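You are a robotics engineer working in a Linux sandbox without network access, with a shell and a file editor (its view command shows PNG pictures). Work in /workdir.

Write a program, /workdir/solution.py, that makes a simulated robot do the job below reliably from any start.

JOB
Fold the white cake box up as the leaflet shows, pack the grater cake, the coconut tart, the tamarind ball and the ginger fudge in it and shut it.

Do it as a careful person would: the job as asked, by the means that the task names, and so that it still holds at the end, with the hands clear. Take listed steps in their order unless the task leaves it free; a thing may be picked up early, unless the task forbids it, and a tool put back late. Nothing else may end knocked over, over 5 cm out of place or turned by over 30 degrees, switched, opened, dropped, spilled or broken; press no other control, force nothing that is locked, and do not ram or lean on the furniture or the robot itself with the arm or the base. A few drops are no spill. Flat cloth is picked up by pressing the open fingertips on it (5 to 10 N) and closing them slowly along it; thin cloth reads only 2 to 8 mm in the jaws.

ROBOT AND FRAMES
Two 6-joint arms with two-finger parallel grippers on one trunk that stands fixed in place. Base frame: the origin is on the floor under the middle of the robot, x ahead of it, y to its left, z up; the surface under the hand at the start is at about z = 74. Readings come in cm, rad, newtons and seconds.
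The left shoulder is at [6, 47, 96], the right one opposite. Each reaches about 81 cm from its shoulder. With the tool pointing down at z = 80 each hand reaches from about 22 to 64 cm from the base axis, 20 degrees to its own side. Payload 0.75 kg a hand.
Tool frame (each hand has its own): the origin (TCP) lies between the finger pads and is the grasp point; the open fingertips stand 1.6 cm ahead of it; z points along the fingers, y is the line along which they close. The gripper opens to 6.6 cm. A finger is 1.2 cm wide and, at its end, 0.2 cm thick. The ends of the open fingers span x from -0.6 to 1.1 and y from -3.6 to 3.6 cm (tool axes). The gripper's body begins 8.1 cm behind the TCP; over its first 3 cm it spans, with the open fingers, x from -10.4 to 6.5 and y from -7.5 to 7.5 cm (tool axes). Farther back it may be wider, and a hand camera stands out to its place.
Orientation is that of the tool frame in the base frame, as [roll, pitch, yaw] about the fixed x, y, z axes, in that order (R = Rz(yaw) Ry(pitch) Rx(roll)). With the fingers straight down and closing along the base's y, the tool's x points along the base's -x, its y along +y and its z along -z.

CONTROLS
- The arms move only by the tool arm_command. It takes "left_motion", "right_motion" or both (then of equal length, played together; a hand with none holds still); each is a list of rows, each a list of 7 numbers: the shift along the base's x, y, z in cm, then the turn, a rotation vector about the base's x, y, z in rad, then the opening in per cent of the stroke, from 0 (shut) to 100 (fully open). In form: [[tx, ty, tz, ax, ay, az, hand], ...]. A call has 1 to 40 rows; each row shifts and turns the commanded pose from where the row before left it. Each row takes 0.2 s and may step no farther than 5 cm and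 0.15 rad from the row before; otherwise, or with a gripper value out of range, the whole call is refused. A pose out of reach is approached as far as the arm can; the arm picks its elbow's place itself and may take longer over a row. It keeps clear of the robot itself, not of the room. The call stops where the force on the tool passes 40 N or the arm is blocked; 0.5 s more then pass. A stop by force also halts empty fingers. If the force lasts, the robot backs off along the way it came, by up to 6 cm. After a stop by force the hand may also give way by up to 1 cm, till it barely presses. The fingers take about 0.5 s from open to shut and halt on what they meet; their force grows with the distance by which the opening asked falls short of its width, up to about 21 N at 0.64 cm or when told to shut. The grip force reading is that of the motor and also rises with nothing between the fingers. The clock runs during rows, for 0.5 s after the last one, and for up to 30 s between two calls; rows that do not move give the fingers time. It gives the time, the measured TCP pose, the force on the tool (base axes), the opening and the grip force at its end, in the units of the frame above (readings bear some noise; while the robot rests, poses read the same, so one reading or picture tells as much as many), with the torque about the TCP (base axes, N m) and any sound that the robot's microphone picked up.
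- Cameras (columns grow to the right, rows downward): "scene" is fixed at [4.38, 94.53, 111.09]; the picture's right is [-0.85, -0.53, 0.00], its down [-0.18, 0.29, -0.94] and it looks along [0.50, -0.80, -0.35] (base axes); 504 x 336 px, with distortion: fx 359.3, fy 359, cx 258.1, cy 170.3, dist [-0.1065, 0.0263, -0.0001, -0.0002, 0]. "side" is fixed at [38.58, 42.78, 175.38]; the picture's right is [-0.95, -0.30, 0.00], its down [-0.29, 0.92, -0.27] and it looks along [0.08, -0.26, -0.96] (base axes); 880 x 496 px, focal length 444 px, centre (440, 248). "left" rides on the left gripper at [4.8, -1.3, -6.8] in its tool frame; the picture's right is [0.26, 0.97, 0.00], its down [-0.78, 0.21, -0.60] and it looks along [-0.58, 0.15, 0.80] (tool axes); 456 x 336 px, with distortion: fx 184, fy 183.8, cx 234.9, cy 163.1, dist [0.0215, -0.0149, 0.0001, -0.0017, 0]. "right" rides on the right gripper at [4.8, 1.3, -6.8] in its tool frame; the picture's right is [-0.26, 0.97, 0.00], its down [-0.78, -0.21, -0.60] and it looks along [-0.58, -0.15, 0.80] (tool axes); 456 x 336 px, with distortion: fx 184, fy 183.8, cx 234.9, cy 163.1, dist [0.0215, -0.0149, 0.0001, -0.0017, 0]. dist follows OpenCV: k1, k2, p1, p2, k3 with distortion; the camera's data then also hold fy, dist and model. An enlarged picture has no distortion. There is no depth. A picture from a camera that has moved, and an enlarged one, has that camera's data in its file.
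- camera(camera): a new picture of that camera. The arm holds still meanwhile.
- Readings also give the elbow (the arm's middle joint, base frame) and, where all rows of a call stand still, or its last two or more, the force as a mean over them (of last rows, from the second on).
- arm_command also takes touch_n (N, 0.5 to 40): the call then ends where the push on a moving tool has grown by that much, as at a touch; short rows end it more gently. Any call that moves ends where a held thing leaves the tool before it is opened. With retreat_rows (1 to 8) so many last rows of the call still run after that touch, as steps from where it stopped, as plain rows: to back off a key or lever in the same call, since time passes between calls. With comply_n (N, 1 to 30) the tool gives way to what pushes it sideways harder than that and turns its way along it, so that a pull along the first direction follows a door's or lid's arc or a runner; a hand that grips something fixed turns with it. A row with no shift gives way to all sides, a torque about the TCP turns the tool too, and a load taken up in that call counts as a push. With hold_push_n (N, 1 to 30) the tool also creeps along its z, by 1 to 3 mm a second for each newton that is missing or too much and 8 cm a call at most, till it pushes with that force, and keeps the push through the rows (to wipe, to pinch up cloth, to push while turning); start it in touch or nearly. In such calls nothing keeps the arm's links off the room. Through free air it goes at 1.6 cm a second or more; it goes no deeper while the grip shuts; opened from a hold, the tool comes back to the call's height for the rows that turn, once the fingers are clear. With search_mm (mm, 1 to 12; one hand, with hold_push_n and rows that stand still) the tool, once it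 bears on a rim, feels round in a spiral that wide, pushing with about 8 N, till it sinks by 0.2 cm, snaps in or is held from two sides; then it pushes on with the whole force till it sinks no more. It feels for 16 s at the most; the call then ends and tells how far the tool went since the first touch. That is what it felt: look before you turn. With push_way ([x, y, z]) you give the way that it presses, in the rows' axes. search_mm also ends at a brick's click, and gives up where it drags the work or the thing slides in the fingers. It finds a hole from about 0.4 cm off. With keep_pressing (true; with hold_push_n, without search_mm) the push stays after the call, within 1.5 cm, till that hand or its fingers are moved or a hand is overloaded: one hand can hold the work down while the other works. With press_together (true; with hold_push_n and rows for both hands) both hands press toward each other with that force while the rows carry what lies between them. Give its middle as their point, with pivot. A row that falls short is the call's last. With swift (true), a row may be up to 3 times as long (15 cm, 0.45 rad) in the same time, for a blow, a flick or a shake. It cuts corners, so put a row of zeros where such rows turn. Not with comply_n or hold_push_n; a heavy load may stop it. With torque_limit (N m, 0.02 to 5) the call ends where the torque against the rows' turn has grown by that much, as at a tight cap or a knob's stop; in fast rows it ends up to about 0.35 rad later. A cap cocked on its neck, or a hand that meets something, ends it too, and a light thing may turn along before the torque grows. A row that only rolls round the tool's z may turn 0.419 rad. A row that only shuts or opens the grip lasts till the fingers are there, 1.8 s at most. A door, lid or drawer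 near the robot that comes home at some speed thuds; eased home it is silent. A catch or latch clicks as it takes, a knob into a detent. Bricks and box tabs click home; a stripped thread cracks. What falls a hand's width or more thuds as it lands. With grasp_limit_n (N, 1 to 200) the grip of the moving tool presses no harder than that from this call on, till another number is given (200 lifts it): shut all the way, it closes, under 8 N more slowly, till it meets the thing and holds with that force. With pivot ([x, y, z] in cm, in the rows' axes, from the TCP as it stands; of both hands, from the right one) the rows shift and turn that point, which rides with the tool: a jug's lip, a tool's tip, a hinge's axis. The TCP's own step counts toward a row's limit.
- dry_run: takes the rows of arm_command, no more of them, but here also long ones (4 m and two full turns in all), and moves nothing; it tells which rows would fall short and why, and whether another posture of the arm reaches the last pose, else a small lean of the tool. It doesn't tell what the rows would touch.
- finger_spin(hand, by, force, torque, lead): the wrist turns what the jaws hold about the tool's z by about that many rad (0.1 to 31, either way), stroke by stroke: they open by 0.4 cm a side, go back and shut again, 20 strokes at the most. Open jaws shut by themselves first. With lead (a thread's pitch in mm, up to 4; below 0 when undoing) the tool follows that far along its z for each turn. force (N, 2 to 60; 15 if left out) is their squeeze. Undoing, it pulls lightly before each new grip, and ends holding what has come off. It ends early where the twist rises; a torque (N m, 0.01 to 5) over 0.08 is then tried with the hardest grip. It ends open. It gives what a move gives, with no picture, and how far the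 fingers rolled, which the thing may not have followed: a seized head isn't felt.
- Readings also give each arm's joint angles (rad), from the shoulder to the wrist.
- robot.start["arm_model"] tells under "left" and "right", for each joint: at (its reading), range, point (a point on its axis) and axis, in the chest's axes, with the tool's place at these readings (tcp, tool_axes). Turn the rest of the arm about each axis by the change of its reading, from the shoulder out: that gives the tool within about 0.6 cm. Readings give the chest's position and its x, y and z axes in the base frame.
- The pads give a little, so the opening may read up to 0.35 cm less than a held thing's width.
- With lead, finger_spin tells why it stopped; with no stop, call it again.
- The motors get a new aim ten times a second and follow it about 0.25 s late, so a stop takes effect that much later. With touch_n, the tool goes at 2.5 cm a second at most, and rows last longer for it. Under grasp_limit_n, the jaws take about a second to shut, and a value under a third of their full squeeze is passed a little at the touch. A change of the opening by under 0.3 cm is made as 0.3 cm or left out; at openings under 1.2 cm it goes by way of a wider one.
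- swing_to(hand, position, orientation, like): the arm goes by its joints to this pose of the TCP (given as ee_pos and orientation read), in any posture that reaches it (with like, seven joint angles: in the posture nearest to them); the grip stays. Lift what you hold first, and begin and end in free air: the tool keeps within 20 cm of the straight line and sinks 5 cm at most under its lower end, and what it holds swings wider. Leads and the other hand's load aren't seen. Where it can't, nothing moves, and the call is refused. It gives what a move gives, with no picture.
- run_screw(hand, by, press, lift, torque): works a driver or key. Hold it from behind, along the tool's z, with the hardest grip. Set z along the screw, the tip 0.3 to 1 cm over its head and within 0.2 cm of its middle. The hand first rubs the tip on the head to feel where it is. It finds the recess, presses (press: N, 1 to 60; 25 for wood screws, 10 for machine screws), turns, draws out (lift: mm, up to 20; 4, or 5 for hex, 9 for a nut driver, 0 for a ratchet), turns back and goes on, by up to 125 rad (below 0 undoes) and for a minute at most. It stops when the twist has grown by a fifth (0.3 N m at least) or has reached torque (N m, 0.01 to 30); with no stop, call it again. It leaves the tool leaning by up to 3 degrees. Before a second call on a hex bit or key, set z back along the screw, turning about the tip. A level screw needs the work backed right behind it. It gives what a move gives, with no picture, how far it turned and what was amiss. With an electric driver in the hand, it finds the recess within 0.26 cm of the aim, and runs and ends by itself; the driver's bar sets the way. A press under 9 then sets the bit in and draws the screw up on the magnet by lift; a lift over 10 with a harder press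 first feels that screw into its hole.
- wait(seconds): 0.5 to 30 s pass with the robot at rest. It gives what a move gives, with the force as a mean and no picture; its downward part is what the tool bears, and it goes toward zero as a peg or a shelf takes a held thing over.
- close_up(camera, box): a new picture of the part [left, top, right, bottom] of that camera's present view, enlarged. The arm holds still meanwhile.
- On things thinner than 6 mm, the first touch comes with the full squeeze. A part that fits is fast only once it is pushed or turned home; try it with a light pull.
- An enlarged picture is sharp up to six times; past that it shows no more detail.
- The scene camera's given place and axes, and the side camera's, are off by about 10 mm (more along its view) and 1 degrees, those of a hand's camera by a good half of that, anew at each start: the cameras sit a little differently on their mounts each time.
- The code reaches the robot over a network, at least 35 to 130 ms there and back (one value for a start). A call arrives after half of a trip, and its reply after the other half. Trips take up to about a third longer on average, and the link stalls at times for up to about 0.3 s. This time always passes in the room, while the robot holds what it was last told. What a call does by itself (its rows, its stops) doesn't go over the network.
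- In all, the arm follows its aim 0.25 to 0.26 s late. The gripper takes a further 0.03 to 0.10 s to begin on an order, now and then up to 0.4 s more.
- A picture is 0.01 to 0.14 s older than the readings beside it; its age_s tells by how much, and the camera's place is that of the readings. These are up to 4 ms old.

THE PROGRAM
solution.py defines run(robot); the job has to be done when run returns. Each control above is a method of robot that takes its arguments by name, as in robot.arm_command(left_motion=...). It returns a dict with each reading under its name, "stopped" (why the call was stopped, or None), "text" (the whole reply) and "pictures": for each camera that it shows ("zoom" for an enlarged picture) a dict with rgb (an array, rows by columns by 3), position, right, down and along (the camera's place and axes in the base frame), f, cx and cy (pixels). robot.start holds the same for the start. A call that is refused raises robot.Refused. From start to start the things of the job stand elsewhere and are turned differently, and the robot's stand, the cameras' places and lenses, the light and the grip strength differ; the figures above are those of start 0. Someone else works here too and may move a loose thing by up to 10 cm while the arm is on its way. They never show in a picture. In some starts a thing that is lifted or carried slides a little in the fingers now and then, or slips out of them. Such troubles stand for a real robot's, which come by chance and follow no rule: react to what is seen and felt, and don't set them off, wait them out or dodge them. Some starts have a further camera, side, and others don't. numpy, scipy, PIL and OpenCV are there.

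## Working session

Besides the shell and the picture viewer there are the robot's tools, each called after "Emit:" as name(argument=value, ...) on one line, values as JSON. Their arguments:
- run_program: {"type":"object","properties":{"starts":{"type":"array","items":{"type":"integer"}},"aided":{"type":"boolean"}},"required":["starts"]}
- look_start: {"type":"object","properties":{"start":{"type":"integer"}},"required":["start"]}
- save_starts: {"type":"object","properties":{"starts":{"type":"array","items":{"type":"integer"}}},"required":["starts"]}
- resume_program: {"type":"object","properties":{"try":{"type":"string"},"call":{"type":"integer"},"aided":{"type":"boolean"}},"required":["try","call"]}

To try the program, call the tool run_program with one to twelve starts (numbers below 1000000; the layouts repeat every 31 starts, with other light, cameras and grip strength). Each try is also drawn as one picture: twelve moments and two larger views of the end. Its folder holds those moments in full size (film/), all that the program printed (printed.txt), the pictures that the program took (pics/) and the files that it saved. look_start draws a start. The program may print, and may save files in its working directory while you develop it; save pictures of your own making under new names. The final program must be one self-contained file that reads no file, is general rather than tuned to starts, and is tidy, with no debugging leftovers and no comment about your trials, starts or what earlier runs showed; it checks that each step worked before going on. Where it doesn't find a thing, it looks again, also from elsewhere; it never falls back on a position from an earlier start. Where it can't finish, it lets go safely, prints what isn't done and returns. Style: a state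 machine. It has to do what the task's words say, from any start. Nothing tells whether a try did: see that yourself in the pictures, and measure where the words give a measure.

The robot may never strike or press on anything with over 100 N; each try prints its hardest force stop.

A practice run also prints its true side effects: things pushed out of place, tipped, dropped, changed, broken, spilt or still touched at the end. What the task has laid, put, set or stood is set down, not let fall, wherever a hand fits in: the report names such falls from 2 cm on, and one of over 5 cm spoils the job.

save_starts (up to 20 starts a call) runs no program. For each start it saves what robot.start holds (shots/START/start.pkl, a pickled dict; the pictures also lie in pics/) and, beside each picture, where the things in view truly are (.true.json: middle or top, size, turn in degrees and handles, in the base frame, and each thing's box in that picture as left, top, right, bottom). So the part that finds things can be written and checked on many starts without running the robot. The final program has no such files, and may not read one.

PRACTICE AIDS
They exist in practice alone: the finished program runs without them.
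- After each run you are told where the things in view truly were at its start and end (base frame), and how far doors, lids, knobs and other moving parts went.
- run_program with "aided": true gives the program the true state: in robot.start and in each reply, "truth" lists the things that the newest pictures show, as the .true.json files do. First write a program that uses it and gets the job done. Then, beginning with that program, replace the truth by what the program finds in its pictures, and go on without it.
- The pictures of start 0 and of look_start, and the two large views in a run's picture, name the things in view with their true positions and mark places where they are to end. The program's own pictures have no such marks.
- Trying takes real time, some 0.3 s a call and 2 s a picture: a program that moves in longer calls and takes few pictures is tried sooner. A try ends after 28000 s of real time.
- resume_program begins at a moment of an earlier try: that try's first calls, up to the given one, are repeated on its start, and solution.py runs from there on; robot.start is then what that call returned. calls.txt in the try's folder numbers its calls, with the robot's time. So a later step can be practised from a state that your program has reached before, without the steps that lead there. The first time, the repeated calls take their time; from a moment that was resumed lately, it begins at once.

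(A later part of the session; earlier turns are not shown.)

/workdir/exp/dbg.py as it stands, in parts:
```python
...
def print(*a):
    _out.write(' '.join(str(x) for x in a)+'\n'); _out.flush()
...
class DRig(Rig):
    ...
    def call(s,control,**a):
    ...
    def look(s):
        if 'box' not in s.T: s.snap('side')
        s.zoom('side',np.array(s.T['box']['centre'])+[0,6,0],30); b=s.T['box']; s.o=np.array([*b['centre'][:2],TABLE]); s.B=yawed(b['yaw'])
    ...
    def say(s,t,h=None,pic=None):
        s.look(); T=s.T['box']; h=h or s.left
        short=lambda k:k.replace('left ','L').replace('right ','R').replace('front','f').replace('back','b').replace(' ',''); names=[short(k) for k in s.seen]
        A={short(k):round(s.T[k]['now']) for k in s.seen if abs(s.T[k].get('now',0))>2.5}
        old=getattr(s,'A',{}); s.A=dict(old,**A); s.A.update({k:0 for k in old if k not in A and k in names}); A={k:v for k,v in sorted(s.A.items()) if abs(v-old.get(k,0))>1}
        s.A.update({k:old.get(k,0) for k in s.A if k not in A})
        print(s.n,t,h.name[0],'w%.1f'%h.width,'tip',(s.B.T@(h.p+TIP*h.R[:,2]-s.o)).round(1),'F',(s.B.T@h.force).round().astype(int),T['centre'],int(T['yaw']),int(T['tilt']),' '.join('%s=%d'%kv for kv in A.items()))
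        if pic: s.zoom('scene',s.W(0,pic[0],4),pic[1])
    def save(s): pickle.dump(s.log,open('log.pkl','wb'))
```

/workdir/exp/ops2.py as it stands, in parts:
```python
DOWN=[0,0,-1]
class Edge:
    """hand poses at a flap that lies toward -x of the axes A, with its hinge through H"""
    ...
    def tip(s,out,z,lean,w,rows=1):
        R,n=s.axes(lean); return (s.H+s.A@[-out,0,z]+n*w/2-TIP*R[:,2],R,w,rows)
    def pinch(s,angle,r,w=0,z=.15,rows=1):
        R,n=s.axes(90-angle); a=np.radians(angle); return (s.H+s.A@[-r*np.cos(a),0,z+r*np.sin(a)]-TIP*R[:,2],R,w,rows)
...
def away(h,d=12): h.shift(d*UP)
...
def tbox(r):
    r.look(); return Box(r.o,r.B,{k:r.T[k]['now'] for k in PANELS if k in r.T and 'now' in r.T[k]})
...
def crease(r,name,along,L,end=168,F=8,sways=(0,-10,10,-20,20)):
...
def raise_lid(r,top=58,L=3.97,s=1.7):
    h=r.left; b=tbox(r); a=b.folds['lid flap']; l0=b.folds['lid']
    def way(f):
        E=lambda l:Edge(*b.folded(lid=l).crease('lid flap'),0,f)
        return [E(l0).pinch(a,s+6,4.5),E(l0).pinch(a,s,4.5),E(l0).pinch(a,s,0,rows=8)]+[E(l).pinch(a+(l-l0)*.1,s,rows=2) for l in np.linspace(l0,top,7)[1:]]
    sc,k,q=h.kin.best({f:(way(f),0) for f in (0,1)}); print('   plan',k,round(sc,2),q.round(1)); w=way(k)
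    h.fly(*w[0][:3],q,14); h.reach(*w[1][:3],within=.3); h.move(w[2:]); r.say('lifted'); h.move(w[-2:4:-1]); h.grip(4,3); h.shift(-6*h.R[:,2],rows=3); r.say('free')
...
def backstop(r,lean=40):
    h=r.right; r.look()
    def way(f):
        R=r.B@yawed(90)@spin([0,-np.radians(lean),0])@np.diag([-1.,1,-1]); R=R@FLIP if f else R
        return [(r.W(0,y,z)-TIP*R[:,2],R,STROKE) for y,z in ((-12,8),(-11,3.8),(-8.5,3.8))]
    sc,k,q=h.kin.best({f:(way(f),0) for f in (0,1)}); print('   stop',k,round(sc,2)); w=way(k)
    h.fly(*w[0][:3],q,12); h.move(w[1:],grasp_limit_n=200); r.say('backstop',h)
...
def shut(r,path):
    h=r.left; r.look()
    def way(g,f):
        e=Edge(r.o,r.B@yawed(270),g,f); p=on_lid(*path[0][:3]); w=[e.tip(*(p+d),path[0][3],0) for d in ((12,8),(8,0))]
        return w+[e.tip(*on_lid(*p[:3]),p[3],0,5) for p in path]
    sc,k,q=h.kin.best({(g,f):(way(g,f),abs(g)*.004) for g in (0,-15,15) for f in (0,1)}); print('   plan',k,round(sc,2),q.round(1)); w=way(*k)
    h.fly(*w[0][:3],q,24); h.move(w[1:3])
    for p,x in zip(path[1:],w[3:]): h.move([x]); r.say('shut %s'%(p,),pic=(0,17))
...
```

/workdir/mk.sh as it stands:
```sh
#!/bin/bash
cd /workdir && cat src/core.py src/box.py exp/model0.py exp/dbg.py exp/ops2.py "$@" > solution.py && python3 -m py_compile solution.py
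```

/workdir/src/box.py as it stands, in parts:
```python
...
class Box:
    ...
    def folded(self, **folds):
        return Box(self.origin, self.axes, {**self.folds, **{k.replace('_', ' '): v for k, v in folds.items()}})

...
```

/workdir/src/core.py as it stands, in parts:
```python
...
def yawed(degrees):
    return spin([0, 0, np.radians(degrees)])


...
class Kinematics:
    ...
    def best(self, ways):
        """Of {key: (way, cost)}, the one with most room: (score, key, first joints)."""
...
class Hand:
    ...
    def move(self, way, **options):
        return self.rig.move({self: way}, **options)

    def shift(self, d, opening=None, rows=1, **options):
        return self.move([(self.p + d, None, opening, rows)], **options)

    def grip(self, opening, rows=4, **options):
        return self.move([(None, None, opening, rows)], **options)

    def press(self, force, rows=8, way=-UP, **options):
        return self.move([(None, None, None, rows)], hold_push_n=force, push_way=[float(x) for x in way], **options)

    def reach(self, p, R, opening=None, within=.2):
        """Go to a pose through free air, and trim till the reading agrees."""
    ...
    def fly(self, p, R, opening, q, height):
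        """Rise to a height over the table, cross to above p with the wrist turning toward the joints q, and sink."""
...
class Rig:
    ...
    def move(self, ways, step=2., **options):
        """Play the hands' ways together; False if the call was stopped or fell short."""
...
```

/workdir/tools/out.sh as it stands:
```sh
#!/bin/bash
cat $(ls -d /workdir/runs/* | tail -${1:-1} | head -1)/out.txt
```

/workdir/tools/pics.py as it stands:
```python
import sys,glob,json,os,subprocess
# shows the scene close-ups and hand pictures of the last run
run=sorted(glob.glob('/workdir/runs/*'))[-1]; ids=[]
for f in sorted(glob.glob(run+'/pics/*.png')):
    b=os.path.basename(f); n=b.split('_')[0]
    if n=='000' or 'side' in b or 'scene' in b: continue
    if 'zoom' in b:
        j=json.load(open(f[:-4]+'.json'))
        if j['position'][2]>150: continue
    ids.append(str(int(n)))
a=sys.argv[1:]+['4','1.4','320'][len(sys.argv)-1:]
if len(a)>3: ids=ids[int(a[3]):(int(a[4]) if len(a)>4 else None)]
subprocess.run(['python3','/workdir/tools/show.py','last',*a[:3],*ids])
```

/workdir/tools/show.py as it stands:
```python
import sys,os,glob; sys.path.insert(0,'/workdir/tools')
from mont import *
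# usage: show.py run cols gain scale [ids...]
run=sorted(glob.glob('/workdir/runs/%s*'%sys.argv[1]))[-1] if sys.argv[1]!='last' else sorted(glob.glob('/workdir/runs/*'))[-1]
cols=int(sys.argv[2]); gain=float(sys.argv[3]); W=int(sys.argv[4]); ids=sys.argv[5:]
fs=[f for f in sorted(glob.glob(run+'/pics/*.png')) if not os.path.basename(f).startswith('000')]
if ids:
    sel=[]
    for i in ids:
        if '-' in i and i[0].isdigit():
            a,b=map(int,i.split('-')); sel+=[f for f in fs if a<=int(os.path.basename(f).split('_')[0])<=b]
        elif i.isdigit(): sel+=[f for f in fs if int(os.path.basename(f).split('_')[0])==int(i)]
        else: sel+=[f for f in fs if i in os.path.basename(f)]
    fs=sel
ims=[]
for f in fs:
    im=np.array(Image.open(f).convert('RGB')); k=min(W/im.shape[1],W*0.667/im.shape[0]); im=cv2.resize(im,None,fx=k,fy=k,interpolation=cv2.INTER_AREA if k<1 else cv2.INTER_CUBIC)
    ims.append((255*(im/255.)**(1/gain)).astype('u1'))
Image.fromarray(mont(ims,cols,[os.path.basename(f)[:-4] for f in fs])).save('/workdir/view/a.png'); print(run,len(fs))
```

```bash
cd /workdir && cat runs/092*/out.txt; cat runs/094*/out.txt; for f in e44 e46 e54 e55; do echo "== $f"; cat exp/$f.py; done
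```

```text
   plan (0, 0) 0.22 [-0.3  0.8  1.5  0.7  1.4  2.3]
8 poke (29.2, 0.5, 46, 5) l w0.0 tip [ 0.  29.3  0.3] F [11  7 -7] [39.7, 14.2, 74.2] -15 0 Lbear=94 Lfear=90 Lside=89 Rbear=87 Rside=91 fwall=90 innerwall=95 lid=6 lidflap=96 walltop=84
      beta -1
12 poke (28, 3.5, 50, 5) l w0.0 tip [ 0.1 28.5  3.7] F [ 9  9 -6] [39.7, 14.2, 74.1] -15 0 lid=17
      beta 0
15 poke (21, 9, 55, 6) l w0.0 tip [-0.1 20.9  8.9] F [10  5 -6] [39.7, 14.1, 74.2] -15 0 Llidwing=90 Rlidwing=84 lid=41
      beta 10
18 poke (17, 7, 55, 4) l w0.0 tip [-0.  17.2  7.1] F [3 2 2] [39.7, 14.1, 74.2] -15 1 lid=45
      beta 14
21 poke (14.8, 2.3, 55, 6) l w0.0 tip [ 0.4 15.5  3.4] F [-5  1  3] [39.8, 14.0, 74.1] -16 0 bwall=7 lid=62
      beta 8
24 poke (13.5, 2.3, 55, 4) l w0.0 tip [-1.2 13.4  1.2] F [0 6 4] [39.8, 14.0, 74.1] -16 0 bwall=12
      beta 12
27 poke (12.5, 2.7, 55, 4) l w0.0 tip [-1.  12.8  2.4] F [ 3  7 -7] [39.9, 13.9, 74.1] -17 0 bwall=30 lid=44
      beta 30
30 poke (11, 3.1, 55, 4) l w0.0 tip [-0.8 11.3  3.2] F [ 8  8 -5] [40.1, 13.8, 74.1] -18 0 bwall=52 lid=31
      beta 52
33 poke (9.3, 3.3, 55, 4) l w0.0 tip [-0.8  9.5  4.1] F [3 8 4] [40.1, 13.8, 74.1] -19 0 Rbear=89 bwall=76
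      beta 76
36 poke (14, 3, 55, 6) l w0.0 tip [-1.6 13.6  2.3] F [-10  -4   4] [40.1, 13.8, 74.1] -18 0 Rbear=87 bwall=37
      beta 38
39 poke (26, 10, 55, 6) l w0.0 tip [-1.7 26.2  9.9] F [-2 -2 -6] [40.1, 13.8, 74.1] -18 0 lid=28
      beta 29
   stop 0 0.11
6 backstop r w6.6 tip [-0.2 -9.1  3.7] F [-2 -9  5] [35.6, 10.4, 74.1] -13 0 Lbear=94 Lfear=90 Llidwing=90 Lside=89 Rbear=87 Rside=90 fwall=90 innerwall=95 lidflap=96 walltop=84
   plan (0, 1) 0.25 [-0.2  0.4  1.9  0.9  1.4 -0.8]
11 shut (60, 40, 5, 55) l w0.0 tip [ 0.1 10.4  9.3] F [ 6  2 -6] [35.6, 10.5, 74.1] -12 0 Rlidwing=84 bwall=56 lid=42
15 shut (85, 52, 5, 45) l w0.0 tip [0.3 5.9 8.7] F [-3  6 -4] [35.7, 10.5, 74.1] -13 0 Rbear=89 Rlidwing=82 bwall=80 lid=50
18 shut (88, 66, 6, 35) l w0.0 tip [0.6 5.5 8.7] F [-5 23  6] [36.1, 9.8, 74.1] -13 0 Rlidwing=76 bwall=84 lid=48
  ! 20 stopped in row 4 (left hand): the force on the tool passed its limit at 40 N (the readings are from after the 
21 shut (89, 76, 7, 28) l w0.0 tip [0.6 5.4 8.8] F [ 5 -1  2] [36.4, 9.4, 74.1] -13 0 bwall=86 lid=46
  ! 23 stopped in row 5 (left hand): the force on the tool passed its limit at 42 N (the readings are from after the 
24 shut (90, 84, 8, 22) l w0.0 tip [0.7 5.4 8.8] F [ 7 -2  2] [37.0, 8.7, 74.1] -14 0 
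  ! 26 stopped in row 5 (left hand): the force on the tool passed its limit at 43 N (the readings are from after the 
27 shut (90, 90, 10, 20) l w0.0 tip [0.8 5.4 8.8] F [10 -2  3] [37.6, 7.9, 74.1] -15 0 Rlidwing=74 bwall=88 lid=44
30 pressed l w0.0 tip [0.9 5.4 8.7] F [ 2  1 10] [37.6, 7.9, 74.1] -15 0 
33 off l w0.0 tip [ 1.   5.6 15.5] F [-2  1 -6] [37.6, 7.9, 74.1] -15 0 lid=42
37 end l w0.0 tip [ 1.1  5.4 16.2] F [ 3 -1 -2] [37.6, 7.9, 74.1] -15 0 bwall=72
== e44
def run(robot):
    r=DRig(robot); r.look(); r.right.opening=0; r.say('start',r.right)
    ear(r,-1,1); ear(r,1,1); away(r.left,4)
    let_go(r.right); r.say('let go')
    carry(r,(39,20),-12); away(r.left,6)
    r.left.move([(r.W(0,12,18),None,None)],step=4)
    hold(r,r.right,r.W(-4.5,-12.5,.3),F=8,tilt=30,az=byaw(r)+75,rolls=(0,180)); ear(r,1,-1,a0=-8)
    away(r.left,6); r.left.move([(r.W(0,12,18),None,None)],step=4); away(r.right,5)
    hold(r,r.right,r.W(5,-12.5,.3),F=8,tilt=30,az=byaw(r)+100,rolls=(0,180)); ear(r,-1,-1,a0=-8)
    away(r.left,4); away(r.right,8)
    hold(r,r.left,r.W(0,4.5,.3),F=10,tilt=10); r.say('done',pic=(0,18))
    r.save()
== e46
def run(robot):
    r=DRig(robot); r.look(); r.right.opening=0; r.left.opening=0
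    r.left.press(12,4,keep_pressing=True)
    lift_front(r); away(r.left,12); park(r); r.say('free',pic=(-8,12))
    h=r.left; T=r.T; phi=T['front wall']['now']; h1=T['wall top']['now']; th=phi+h1+T['inner wall']['now']; s=2.8
    def way(e):
        t0=max(th,68); c=link(phi,th,s,h1); d=np.array([-np.cos(np.radians(t0)),np.sin(np.radians(t0))])
        w=[middle(e,c+4*d,90-t0,5),middle(e,c,90-t0,5),middle(e,c,90-t0,0,8)]
        w+=[middle(e,link(a,b,s),90-b,0,2) for a,b in ((60,78),(75,90),(86,100),(88,115),(88,128),(88,140))]
        return w
    e,q=choose(h,r.W(0,0,0),r.B@yawed(90),way); w=way(e)
    h.fly(*w[0][:3],q,16); h.reach(*w[1][:3],within=.3); h.move([w[2]]); r.say('pinched %s'%both(e,h))
    h.move(w[3:6]); r.say('up %s'%both(e,h))
    h.move(w[6:],hold_push_n=3,push_way=DOWN); r.say('rolled %s'%both(e,h),pic=(-8,12))
    print(e.sway,e.flip)
    r.save()
== e54
def run(robot):
    r=DRig(robot); r.look(); h=r.left; h.opening=0; X=(r.B.T@(h.tip-r.o))[0]
    e=Edge(r.W(X,0,0),r.B@yawed(90)); s=2.8; d=lambda a:np.array([-np.cos(np.radians(a)),np.sin(np.radians(a))])
    H=(e.A.T@(h.tip-e.H))[::2]-s*d(142)
    F1=lambda th,lean,w,rows=2:lower(e,H+s*d(th)+[0,.6*min(1,(lean+50)/50)],lean,w,rows)
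    h.move([F1(147,-45,1.2,3),F1(157,-30,3,3),F1(168,-10,4.2,3),F1(180,14,4.2,3),F1(180,14,0,6),F1(180,0,0,3)]); r.say('F1 %s'%both(e,h),pic=(-8,10))
    Y=where_up(e,h)[0]; F2=lambda dy,z,lean,w,rows=2:upper(e,(Y+dy,z),lean,w,rows)
    h.move([F2(0,5.2,-32,0,5),F2(0,5.2,-32,5.5,12),F2(0,5,-15,5.5,3),F2(-.1,4.7,0,5.5,3),F2(-.1,4.7,0,3.4,6)]); r.say('F2 %s'%both(e,h),pic=(-8,10))
    Y=e.where(h)[0]*-1; F1=lambda z,w,lean=0,rows=3:lower(e,(Y,z),lean,w,rows)
    h.move([F1(3.9,2.9),F1(3.3,2.4),F1(2.8,1.8)]); r.say('V %s'%both(e,h),pic=(-8,10))
    h.move([F1(2.5,1.2),F1(2.3,0,0,6)]); r.say('squeezed %s'%both(e,h),pic=(-8,10))
    for lean in (8,16):
        Q=e.where(h)[::2]*[-1,1]; h.move([lower(e,Q,lean,0,6)],hold_push_n=15,push_way=DOWN); r.say('lean %s'%both(e,h),pic=(-8,10))
    r.save()
== e55
def run(robot):
    r=DRig(robot); r.look(); h=r.left; h.opening=1.8; X=(r.B.T@(h.tip-r.o))[0]
    e=Edge(r.W(X,0,0),r.B@yawed(90)); r.say('start %s'%both(e,h))
    Y=e.where(h)[0]*-1; F1=lambda z,w,lean=0,rows=3:lower(e,(Y,z),lean,w,rows)
    h.move([F1(2.6,2.4),F1(1.3,2.4,0,6)]); r.say('low %s'%both(e,h),pic=(-8,10))
    h.move([F1(1.3,0,0,10)]); h.grip(0,4); r.say('squeezed %s'%both(e,h),pic=(-8,10))
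    for lean in (10,-10):
        Q=e.where(h)[::2]*[-1,1]; h.move([lower(e,Q,lean,0,6)]); r.say('lean %s'%both(e,h),pic=(-8,10))
    h.grip(4,4); r.say('open',pic=(-8,10))
    r.save()
```

```bash
cd /workdir && cat >> exp/ops2.py <<'EOF'
def raise_back(r,top=80,L=3.97,s=1.7,la=6,most=165):
    h=r.left; b=tbox(r); a=b.folds['lid flap']; l0=b.folds['lid']
    def way(f):
        E=lambda be,l:Edge(*b.folded(lid=l,back_wall=be).crease('lid flap'),0,f)
        return [E(0,l0).pinch(a,s+6,4.5),E(0,l0).pinch(a,s,4.5),E(0,l0).pinch(a,s,0,rows=8)]+[E(be,la).pinch(min(a,most-be-la),s,rows=2) for be in np.linspace(0,top,9)[1:]]
    sc,k,q=h.kin.best({f:(way(f),0) for f in (0,1)}); print('   plan',k,round(sc,2),q.round(1)); w=way(k)
    h.fly(*w[0][:3],q,14); h.reach(*w[1][:3],within=.3); h.move(w[2:7]); r.say('half',pic=(10,20)); h.move(w[7:]); r.say('lifted',pic=(10,20)); h.move(w[-2:5:-1]); h.grip(4,3); h.shift(-6*h.R[:,2],rows=3); r.say('free',pic=(10,20))
EOF
cat > exp/e70.py <<'EOF'
def run(robot):
    r=DRig(robot); r.look(); h=r.left; h.opening=4; r.right.opening=0
    r.right.press(10,4,keep_pressing=True)
    r.T.setdefault('lid flap',{'now':100}); r.T.setdefault('lid',{'now':4}); raise_back(r); away(h,4); h.shift(r.B@[0,10,0])
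    away(r.right,10); print('MARK',r.n)
    backstop(r)
    shut(r,[(35,20,5,55),(60,35,5,55),(85,48,5,45),(90,60,5,38),(90,70,6,32),(90,78,7,28),(90,84,8,22),(90,90,10,20)])
    h.press(6,8); r.say('pressed',pic=(0,17)); away(h,8); r.say('off',pic=(0,17)); r.right.shift(r.B@[0,-4,6]); r.call('wait',seconds=20); r.say('end',pic=(0,17))
    r.save()
EOF
./mk.sh exp/e70.py
```

```text
(no output)
```

Emit:
resume_program(try="095_start0", call=551, aided=true)

```text
start 0: the program crashed; ended at 967 s after 37 calls; force stops 2, the hardest at 40 N; side effects: sweet box is still touched; sweet box front is still touched; sweet box flap is still touched; picture: runs/098_start0/film.png
truly, at the start (base frame, cm): white cake box middle [41.0, 19.8, 74.1], turned 17.0 degrees; grater cake middle [45.0, -8.2, 75.5], turned -69.0 degrees; white cake box inside top [41.0, 19.9, 74.3], turned 17.0 degrees; coconut tart middle [47.3, -15.9, 75.4], turned -73.0 degrees; tamarind ball middle [53.0, -5.7, 75.7], turned -73.0 degrees; ginger fudge middle [55.4, -13.4, 75.4], turned 7.0 degrees; white cake box left side middle [30.9, 16.7, 74.1], turned to 0.0 degrees (shut 90.0, open 0.0); white cake box left front ear middle [34.1, 5.9, 74.1], turned to -0.0 degrees (shut 90.0, open 0.0); white cake box front wall middle [44.2, 9.1, 74.1], turned to -0.0 degrees (shut 90.0, open 0.0); white cake box wall top middle [45.0, 6.4, 74.1], turned to -0.0 degrees (shut 90.0, open 0.0); white cake box left back ear middle [27.7, 27.3, 74.1], turned to 0.0 degrees (shut 90.0, open 0.0); cooling tray middle [50.2, -10.8, 74.6], turned -73.0 degrees; white cake box inner wall middle [45.8, 3.8, 74.1], turned to 0.0 degrees (shut 90.0, open 0.0); white cake box back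 wall middle [37.9, 30.4, 74.1], turned to -0.0 degrees (shut 90.0, open 0.0); white cake box right side middle [51.2, 22.8, 74.1], turned to 0.0 degrees (shut 90.0, open 0.0); white cake box right front ear middle [54.4, 12.0, 74.1], turned to -0.0 degrees (shut 90.0, open 0.0)
truly, at the end (base frame, cm): white cake box middle [40.4, 12.4, 75.7], turned -16.0 degrees; grater cake middle [45.0, -9.0, 75.5], turned -70.0 degrees; white cake box inside top [40.5, 12.6, 75.8], turned -16.0 degrees; coconut tart middle [47.3, -15.9, 75.4], turned -73.0 degrees; tamarind ball middle [53.0, -5.7, 75.7], turned -73.0 degrees; ginger fudge middle [55.4, -13.4, 75.4], turned 7.0 degrees; white cake box front wall middle [38.1, 4.6, 79.7], turned to 89.4 degrees (shut 90.0, open 0.0); white cake box inner wall middle [38.3, 5.3, 79.7], turned to 94.8 degrees (shut 90.0, open 0.0); white cake box wall top middle [38.3, 5.4, 82.1], turned to 84.3 degrees (shut 90.0, open 0.0); white cake box lid middle [45.6, 30.3, 80.6], turned to 47.1 degrees (shut 90.0, open 0.0); white cake box right lid wing middle [52.3, 27.1, 82.1], turned to 103.4 degrees (shut 90.0, open 0.0); white cake box lid flap middle [46.6, 33.6, 87.7], turned to 105.9 degrees (shut 90.0, open 0.0); white cake box left lid wing middle [38.2, 31.2, 82.1], turned to 98.0 degrees (shut 90.0, open 0.0); white cake box right back ear middle [48.0, 19.3, 76.6], turned to 86.9 degrees (shut 90.0, open 0.0); white cake box back wall middle [43.5, 22.9, 74.3], turned to 13.2 degrees (shut 90.0, open 0.0); white cake box left side middle [32.7, 15.1, 78.1], turned to 88.9 degrees (shut 90.0, open 0.0)
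truly, parts that move: white cake box left side turns from 90 (shut) to 0 (open) degrees: 0 at the start, 0 to 89 on the way, 88.9 at the end; white cake box left front ear turns from 90 (shut) to 0 (open) degrees: -0 at the start, -0 to 90.7 on the way, 89.6 at the end; white cake box front wall turns from 90 (shut) to 0 (open) degrees: -0 at the start, -0 to 90.5 on the way, 89.4 at the end; white cake box wall top turns from 90 (shut) to 0 (open) degrees: -0 at the start, -0 to 84.3 on the way, 84.3 at the end; white cake box left back ear turns from 90 (shut) to 0 (open) degrees: 0 at the start, 0 to 93.6 on the way, 93.5 at the end; white cake box inner wall turns from 90 (shut) to 0 (open) degrees: 0 at the start, 0 to 95 on the way, 94.8 at the end; white cake box back wall turns from 90 (shut) to 0 (open) degrees: -0 at the start, -1.4 to 13.2 on the way, 13.2 at the end; white cake box right side turns from 90 (shut) to 0 (open) degrees: 0 at the start, 0 to 90.6 on the way, 90.6 at the end
Traceback (most recent call last):
  File "solution.py", line 686, in run
    shut(r,[(35,20,5,55),(60,35,5,55),(85,48,5,45),(90,60,5,38),(90,70,6,32),(90,78,7,28),(90,84,8,22),(90,90,10,20)])
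    ~~~~^^^^^^^^^^^^^^^^^^^^^^^^^^^^^^^^^^^^^^^^^^^^^^^^^^^^^^^^^^^^^^^^^^^^^^^^^^^^^^^^^^^^^^^^^^^^^^^^^^^^^^^^^^^^^^
  File "solution.py", line 654, in shut
    for p,x in zip(path[1:],w[3:]): h.move([x]); r.say('shut %s'%(p,),pic=(0,17))
                                    ~~~~~~^^^^^
  File "solution.py", line 174, in move
    return self.rig.move({self: way}, **options)
           ~~~~~~~~~~~~~^^^^^^^^^^^^^^^^^^^^^^^^
  File "solution.py", line 224, in move
    reply = self.call('arm_command', **{h.name + '_motion': r[k:k + 40] for h, r in rows.items()}, **options)
  File "solution.py", line 325, in call
    if s.hits>1: s.say('abort',pic=(5,20)); raise RuntimeError('force stops')
                                            ^^^^^^^^^^^^^^^^^^^^^^^^^^^^^^^^^
RuntimeError: force stops
```

```bash
cd /workdir && tools/out.sh; python3 tools/pics.py 4 1.4 360
```

```text
   plan 1 0.12 [ 0.3  0.4  1.8 -0.3  1.   0.2]
8 half l w0.2 tip [ 0.3 22.3 15.9] F [-9  6  0] [39.7, 14.3, 74.5] -15 2 Lfear=91 Llidwing=98 Lside=89 Rlidwing=104 Rside=91 fwall=90 innerwall=95 lid=35 lidflap=95 walltop=84
12 lifted l w0.2 tip [-0.1  9.1 21.4] F [-14  12   1] [39.9, 14.4, 74.6] -16 3 Lbear=94 lid=56 lidflap=70
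17 free l w4.0 tip [ 0.  16.9 19.5] F [-11   7  -1] [39.7, 14.5, 74.4] -15 2 Rbear=87 bwall=8 lid=20 lidflap=94
MARK 21
   stop 0 0.12
25 backstop r w6.6 tip [-0.3 -8.9  3.6] F [ -3 -10   5] [39.7, 13.8, 74.2] -16 0 
   plan (0, 1) 0.25 [-0.2  0.6  1.6  0.8  1.6 -0.7]
30 shut (60, 35, 5, 55) l w0.0 tip [ 0.6 14.6 10.7] F [ 2 29 16] [40.0, 13.0, 75.7] -16 11 lid=39 lidflap=118
  ! 32 stopped in row 4 (left hand): the force on the tool passed its limit at 40 N (the readings are from after the 
33 shut (85, 48, 5, 45) l w0.0 tip [ 1.2 14.7 10.3] F [-2  0  0] [40.0, 13.0, 75.7] -16 10 bwall=12 lidflap=106
  ! 35 stopped in row 6 (left hand): the force on the tool passed its limit at 40 N (the readings are from after the 
36 abort l w0.0 tip [ 1.6 12.8 10.6] F [2 0 1] [40.4, 12.4, 75.7] -16 10 lid=47
/workdir/runs/098_start0 6
```

View /workdir/view/a.png

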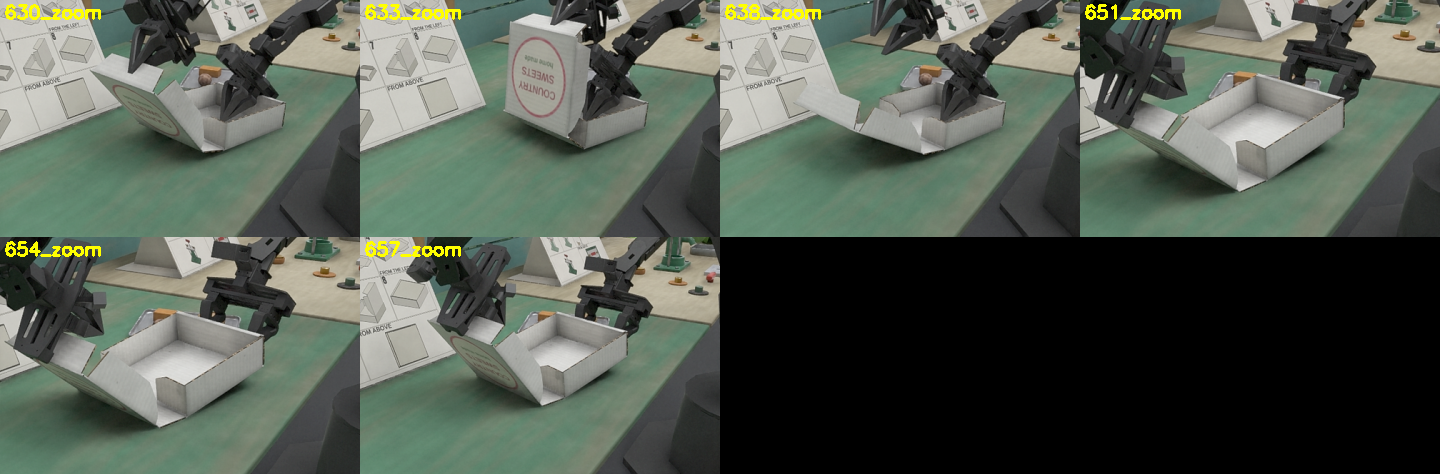

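```bash
cd /workdir && cat >> exp/ops2.py <<'EOF'
def beta(r):
    c=r.B.T@(np.array(r.T['lid']['centre'])-r.o); la=r.T['lid']['now']
    return round(np.degrees(np.arctan2(c[2]-.15,c[1]-8.65)-np.arctan2(8.13*np.sin(np.radians(la)),4.94+8.13*np.cos(np.radians(la)))))
def back_wall(r,lean=54):
    h=r.left; r.look()
    path=[(35,7,1),(32,2.3,1),(27,2.3,4),(24,4.2,3),(20.5,7,3),(16,9.5,4),(11,10.5,5),(16,9.5,3),(25,8,4),(26,1.2,4),(17,.4,6),(13,.4,8),(11.3,2.6,6),(8.8,3.4,6),(14,3,6),(26,6,6)]
    def way(g,f):
        e=Edge(r.o,r.B@yawed(270),g,f); return [e.tip(y,z,lean,0,n) for y,z,n in path]
    sc,k,q=h.kin.best({(g,f):(way(g,f),abs(g)*.004) for g in (0,-15,15) for f in (0,1)}); print('   plan',k,round(sc,2),q.round(1)); w=way(*k)
    S=lambda t:(r.say(t,pic=(10,18)),print('      beta',beta(r)))
    h.fly(*w[0][:3],q,16); h.reach(*w[1][:3],within=.3); h.move(w[2:7]); S('lid up'); h.move(w[7:10]); S('behind')
    h.press(1,5); d=w[10][0]-h.p; d[2]=0; h.shift(d,rows=9,hold_push_n=1,push_way=DOWN); S('slid')
    d=w[11][0]-h.p; d[2]=0; h.shift(d,rows=8,hold_push_n=1,push_way=DOWN); S('under')
    h.move(w[12:13]); S('half'); h.move(w[13:14]); S('up'); h.move(w[14:]); S('free')
EOF
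cat > exp/e71.py <<'EOF'
def run(robot):
    r=DRig(robot); r.look(); h=r.left; h.opening=4; r.right.opening=0
    r.right.press(12,4,keep_pressing=True)
    r.T.setdefault('lid flap',{'now':100}); r.T.setdefault('lid',{'now':4}); raise_lid(r); away(h,4); h.shift(r.B@[0,10,0])
    back_wall(r)
    away(r.right,10); print('MARK',r.n)
    backstop(r)
    shut(r,[(35,45,5,55),(60,45,5,55),(85,50,5,45),(90,60,5,38),(90,70,6,32),(90,78,7,28),(90,84,8,22),(90,90,10,20)])
    h.press(6,8); r.say('pressed',pic=(0,17)); away(h,8); r.say('off',pic=(0,17)); r.right.shift(r.B@[0,-4,6]); r.call('wait',seconds=20); r.say('end',pic=(0,17))
    r.save()
EOF
./mk.sh exp/e71.py
```

```text
(no output)
```

Emit:
resume_program(try="095_start0", call=551, aided=true)

```text
start 0: the program ran to its end; ended at 1030 s after 79 calls; force stops 0; side effects: none; picture: runs/099_start0/film.png
truly, at the start (base frame, cm): white cake box middle [41.0, 19.8, 74.1], turned 17.0 degrees; grater cake middle [45.0, -8.2, 75.5], turned -69.0 degrees; white cake box inside top [41.0, 19.9, 74.3], turned 17.0 degrees; coconut tart middle [47.3, -15.9, 75.4], turned -73.0 degrees; tamarind ball middle [53.0, -5.7, 75.7], turned -73.0 degrees; ginger fudge middle [55.4, -13.4, 75.4], turned 7.0 degrees; white cake box left side middle [30.9, 16.7, 74.1], turned to 0.0 degrees (shut 90.0, open 0.0); white cake box left front ear middle [34.1, 5.9, 74.1], turned to -0.0 degrees (shut 90.0, open 0.0); white cake box front wall middle [44.2, 9.1, 74.1], turned to -0.0 degrees (shut 90.0, open 0.0); white cake box wall top middle [45.0, 6.4, 74.1], turned to -0.0 degrees (shut 90.0, open 0.0); white cake box left back ear middle [27.7, 27.3, 74.1], turned to 0.0 degrees (shut 90.0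, open 0.0); cooling tray middle [50.2, -10.8, 74.6], turned -73.0 degrees; white cake box inner wall middle [45.8, 3.8, 74.1], turned to 0.0 degrees (shut 90.0, open 0.0); white cake box back wall middle [37.9, 30.4, 74.1], turned to -0.0 degrees (shut 90.0, open 0.0); white cake box right side middle [51.2, 22.8, 74.1], turned to 0.0 degrees (shut 90.0, open 0.0); white cake box right front ear middle [54.4, 12.0, 74.1], turned to -0.0 degrees (shut 90.0, open 0.0)
truly, at the end (base frame, cm): white cake box middle [39.4, 13.4, 74.1], turned -16.0 degrees; grater cake middle [45.0, -9.0, 75.5], turned -70.0 degrees; white cake box inside top [39.5, 13.6, 74.3], turned -16.0 degrees; coconut tart middle [47.3, -15.9, 75.4], turned -73.0 degrees; tamarind ball middle [53.0, -5.7, 75.7], turned -73.0 degrees; ginger fudge middle [55.4, -13.4, 75.4], turned 7.0 degrees; white cake box wall top middle [37.1, 5.4, 79.1], turned to 82.3 degrees (shut 90.0, open 0.0); white cake box front wall middle [37.0, 5.1, 76.6], turned to 89.5 degrees (shut 90.0, open 0.0); white cake box inner wall middle [37.2, 5.8, 76.7], turned to 96.8 degrees (shut 90.0, open 0.0); white cake box lid flap middle [42.1, 22.8, 91.4], turned to 100.1 degrees (shut 90.0, open 0.0); white cake box right lid wing middle [49.3, 21.6, 84.0], turned to 103.5 degrees (shut 90.0, open 0.0); white cake box lid middle [42.9, 25.4, 83.9], turned to 76.9 degrees (shut 90.0, open 0.0); white cake box left lid wing middle [35.2, 25.7, 84.0], turned to 98.1 degrees (shut 90.0, open 0.0); white cake box right side middle [47.3, 11.1, 76.6], turned to 88.7 degrees (shut 90.0, open 0.0); white cake box left side middle [31.5, 15.7, 76.6], turned to 88.7 degrees (shut 90.0, open 0.0); white cake box right back ear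 middle [46.9, 19.3, 76.7], turned to 103.0 degrees (shut 90.0, open 0.0)
truly, parts that move: white cake box left side turns from 90 (shut) to 0 (open) degrees: 0 at the start, 0 to 89 on the way, 88.7 at the end; white cake box left front ear turns from 90 (shut) to 0 (open) degrees: -0 at the start, -0 to 90.9 on the way, 90.6 at the end; white cake box front wall turns from 90 (shut) to 0 (open) degrees: -0 at the start, -0 to 90.5 on the way, 89.5 at the end; white cake box wall top turns from 90 (shut) to 0 (open) degrees: -0 at the start, -0 to 84.2 on the way, 82.3 at the end; white cake box left back ear turns from 90 (shut) to 0 (open) degrees: 0 at the start, 0 to 166.6 on the way, 166.6 at the end; white cake box inner wall turns from 90 (shut) to 0 (open) degrees: 0 at the start, 0 to 96.8 on the way, 96.8 at the end; white cake box back wall turns from 90 (shut) to 0 (open) degrees: -0 at the start, -1.4 to 30.9 on the way, 30.9 at the end; white cake box right side turns from 90 (shut) to 0 (open) degrees: 0 at the start, 0 to 90.6 on the way, 88.7 at the end
```

```bash
cd /workdir && tools/out.sh; python3 tools/pics.py 5 1.4 320
```

```text
   plan 1 0.25 [ 0.3  0.4  1.8 -0.3  0.9  0.2]
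8 lifted l w0.2 tip [ 0.4 21.3 14.3] F [-11   9   5] [39.7, 14.3, 74.1] -15 0 Lfear=90 Llidwing=98 Lside=89 Rlidwing=104 Rside=91 fwall=90 innerwall=95 lid=52 lidflap=108 walltop=84
12 free l w4.0 tip [ 0.1 22.1 13.6] F [-1  0 -7] [39.6, 14.4, 74.2] -15 0 Lbear=94 Rbear=87 lid=16 lidflap=100
   plan (0, 0) 0.0 [-0.4  0.8  1.4  0.7  1.6  2.3]
19 lid up l w0.0 tip [ 0.  11.4 10.5] F [11  3 -4] [39.7, 14.3, 74.2] -15 0 lid=89
      beta 12
23 behind l w0.0 tip [-0.2 25.7  1.4] F [-9 -4  5] [39.7, 14.3, 74.1] -15 0 lid=36
      beta 0
27 slid l w0.0 tip [ 0.4 19.7  2.6] F [ 1 25 17] [39.8, 14.1, 74.1] -17 0 lid=46 lidflap=106
      beta 0
30 under l w0.0 tip [-1.2 12.2  3.5] F [10 15 -3] [39.8, 14.1, 74.1] -17 0 Lbear=112 Rbear=104 bwall=14 lid=94
      beta 14
33 half l w0.0 tip [-0.4 12.3  2.8] F [-9 16  9] [39.8, 14.1, 74.1] -17 0 Rbear=112 bwall=16
      beta 16
36 up l w0.0 tip [-0.4  8.6  3.9] F [10 16  4] [39.8, 14.1, 74.1] -17 0 Rlidwing=114 bwall=26 lid=127 lidflap=120
      beta 28
39 free l w0.0 tip [-2.2 24.4  5.1] F [-11  -6   4] [39.8, 14.1, 74.1] -17 0 Lbear=96 Rbear=94 bwall=8 lid=66
      beta 8
MARK 41
   stop 0 0.1
45 backstop r w6.6 tip [-0.1 -8.9  3.5] F [ -4 -10   4] [39.7, 13.5, 74.1] -17 0 Rlidwing=104 lid=63 lidflap=101
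   plan (0, 1) 0.25 [-0.2  0.6  1.5  0.8  1.6 -0.7]
50 shut (60, 45, 5, 55) l w0.0 tip [ 0.2 10.2  9.4] F [11  5 -5] [39.8, 13.6, 74.1] -16 0 Rbear=105 bwall=16 lid=93
53 shut (85, 50, 5, 45) l w0.0 tip [0.3 5.7 8.6] F [ 0  2 -6] [39.4, 13.6, 74.1] -16 0 Llidwing=104 Rbear=157 Rlidwing=110 bwall=21 lid=115
56 shut (90, 60, 5, 38) l w0.0 tip [0.4 4.3 7.9] F [-1  2 -5] [39.6, 13.6, 74.1] -16 0 Rbear=164 lid=122
59 shut (90, 70, 6, 32) l w0.0 tip [0.4 3.2 7.5] F [-1  2 -5] [39.4, 13.6, 74.1] -16 0 Rbear=169 Rlidwing=108 bwall=24 lid=126
62 shut (90, 78, 7, 28) l w0.0 tip [0.5 2.  6.9] F [-12   7   3] [39.4, 13.6, 74.1] -16 0 Rbear=172
65 shut (90, 84, 8, 22) l w0.0 tip [0.5 1.1 6.4] F [-8  9  7] [39.4, 13.6, 74.1] -16 0 Llidwing=112 Rlidwing=112 Rside=89
68 shut (90, 90, 10, 20) l w0.0 tip [0.7 0.3 6.2] F [-14  23  20] [39.8, 13.1, 74.1] -17 0 Llidwing=120 Rlidwing=120
71 pressed l w0.0 tip [ 0.4 -0.7  6.3] F [-9 11  9] [39.7, 13.1, 74.1] -17 0 Llidwing=122 Rlidwing=122 innerwall=97 lid=124 walltop=82
74 off l w0.0 tip [ 0.  -1.9 13.5] F [-2  1 -6] [39.4, 13.4, 74.1] -16 0 Llidwing=98 Rbear=105 Rlidwing=104 lid=77
78 end l w0.0 tip [ 0.2 -2.1 14.2] F [ 3 -2 -2] [39.4, 13.4, 74.1] -16 0 Rbear=103
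/workdir/runs/099_start0 17
```

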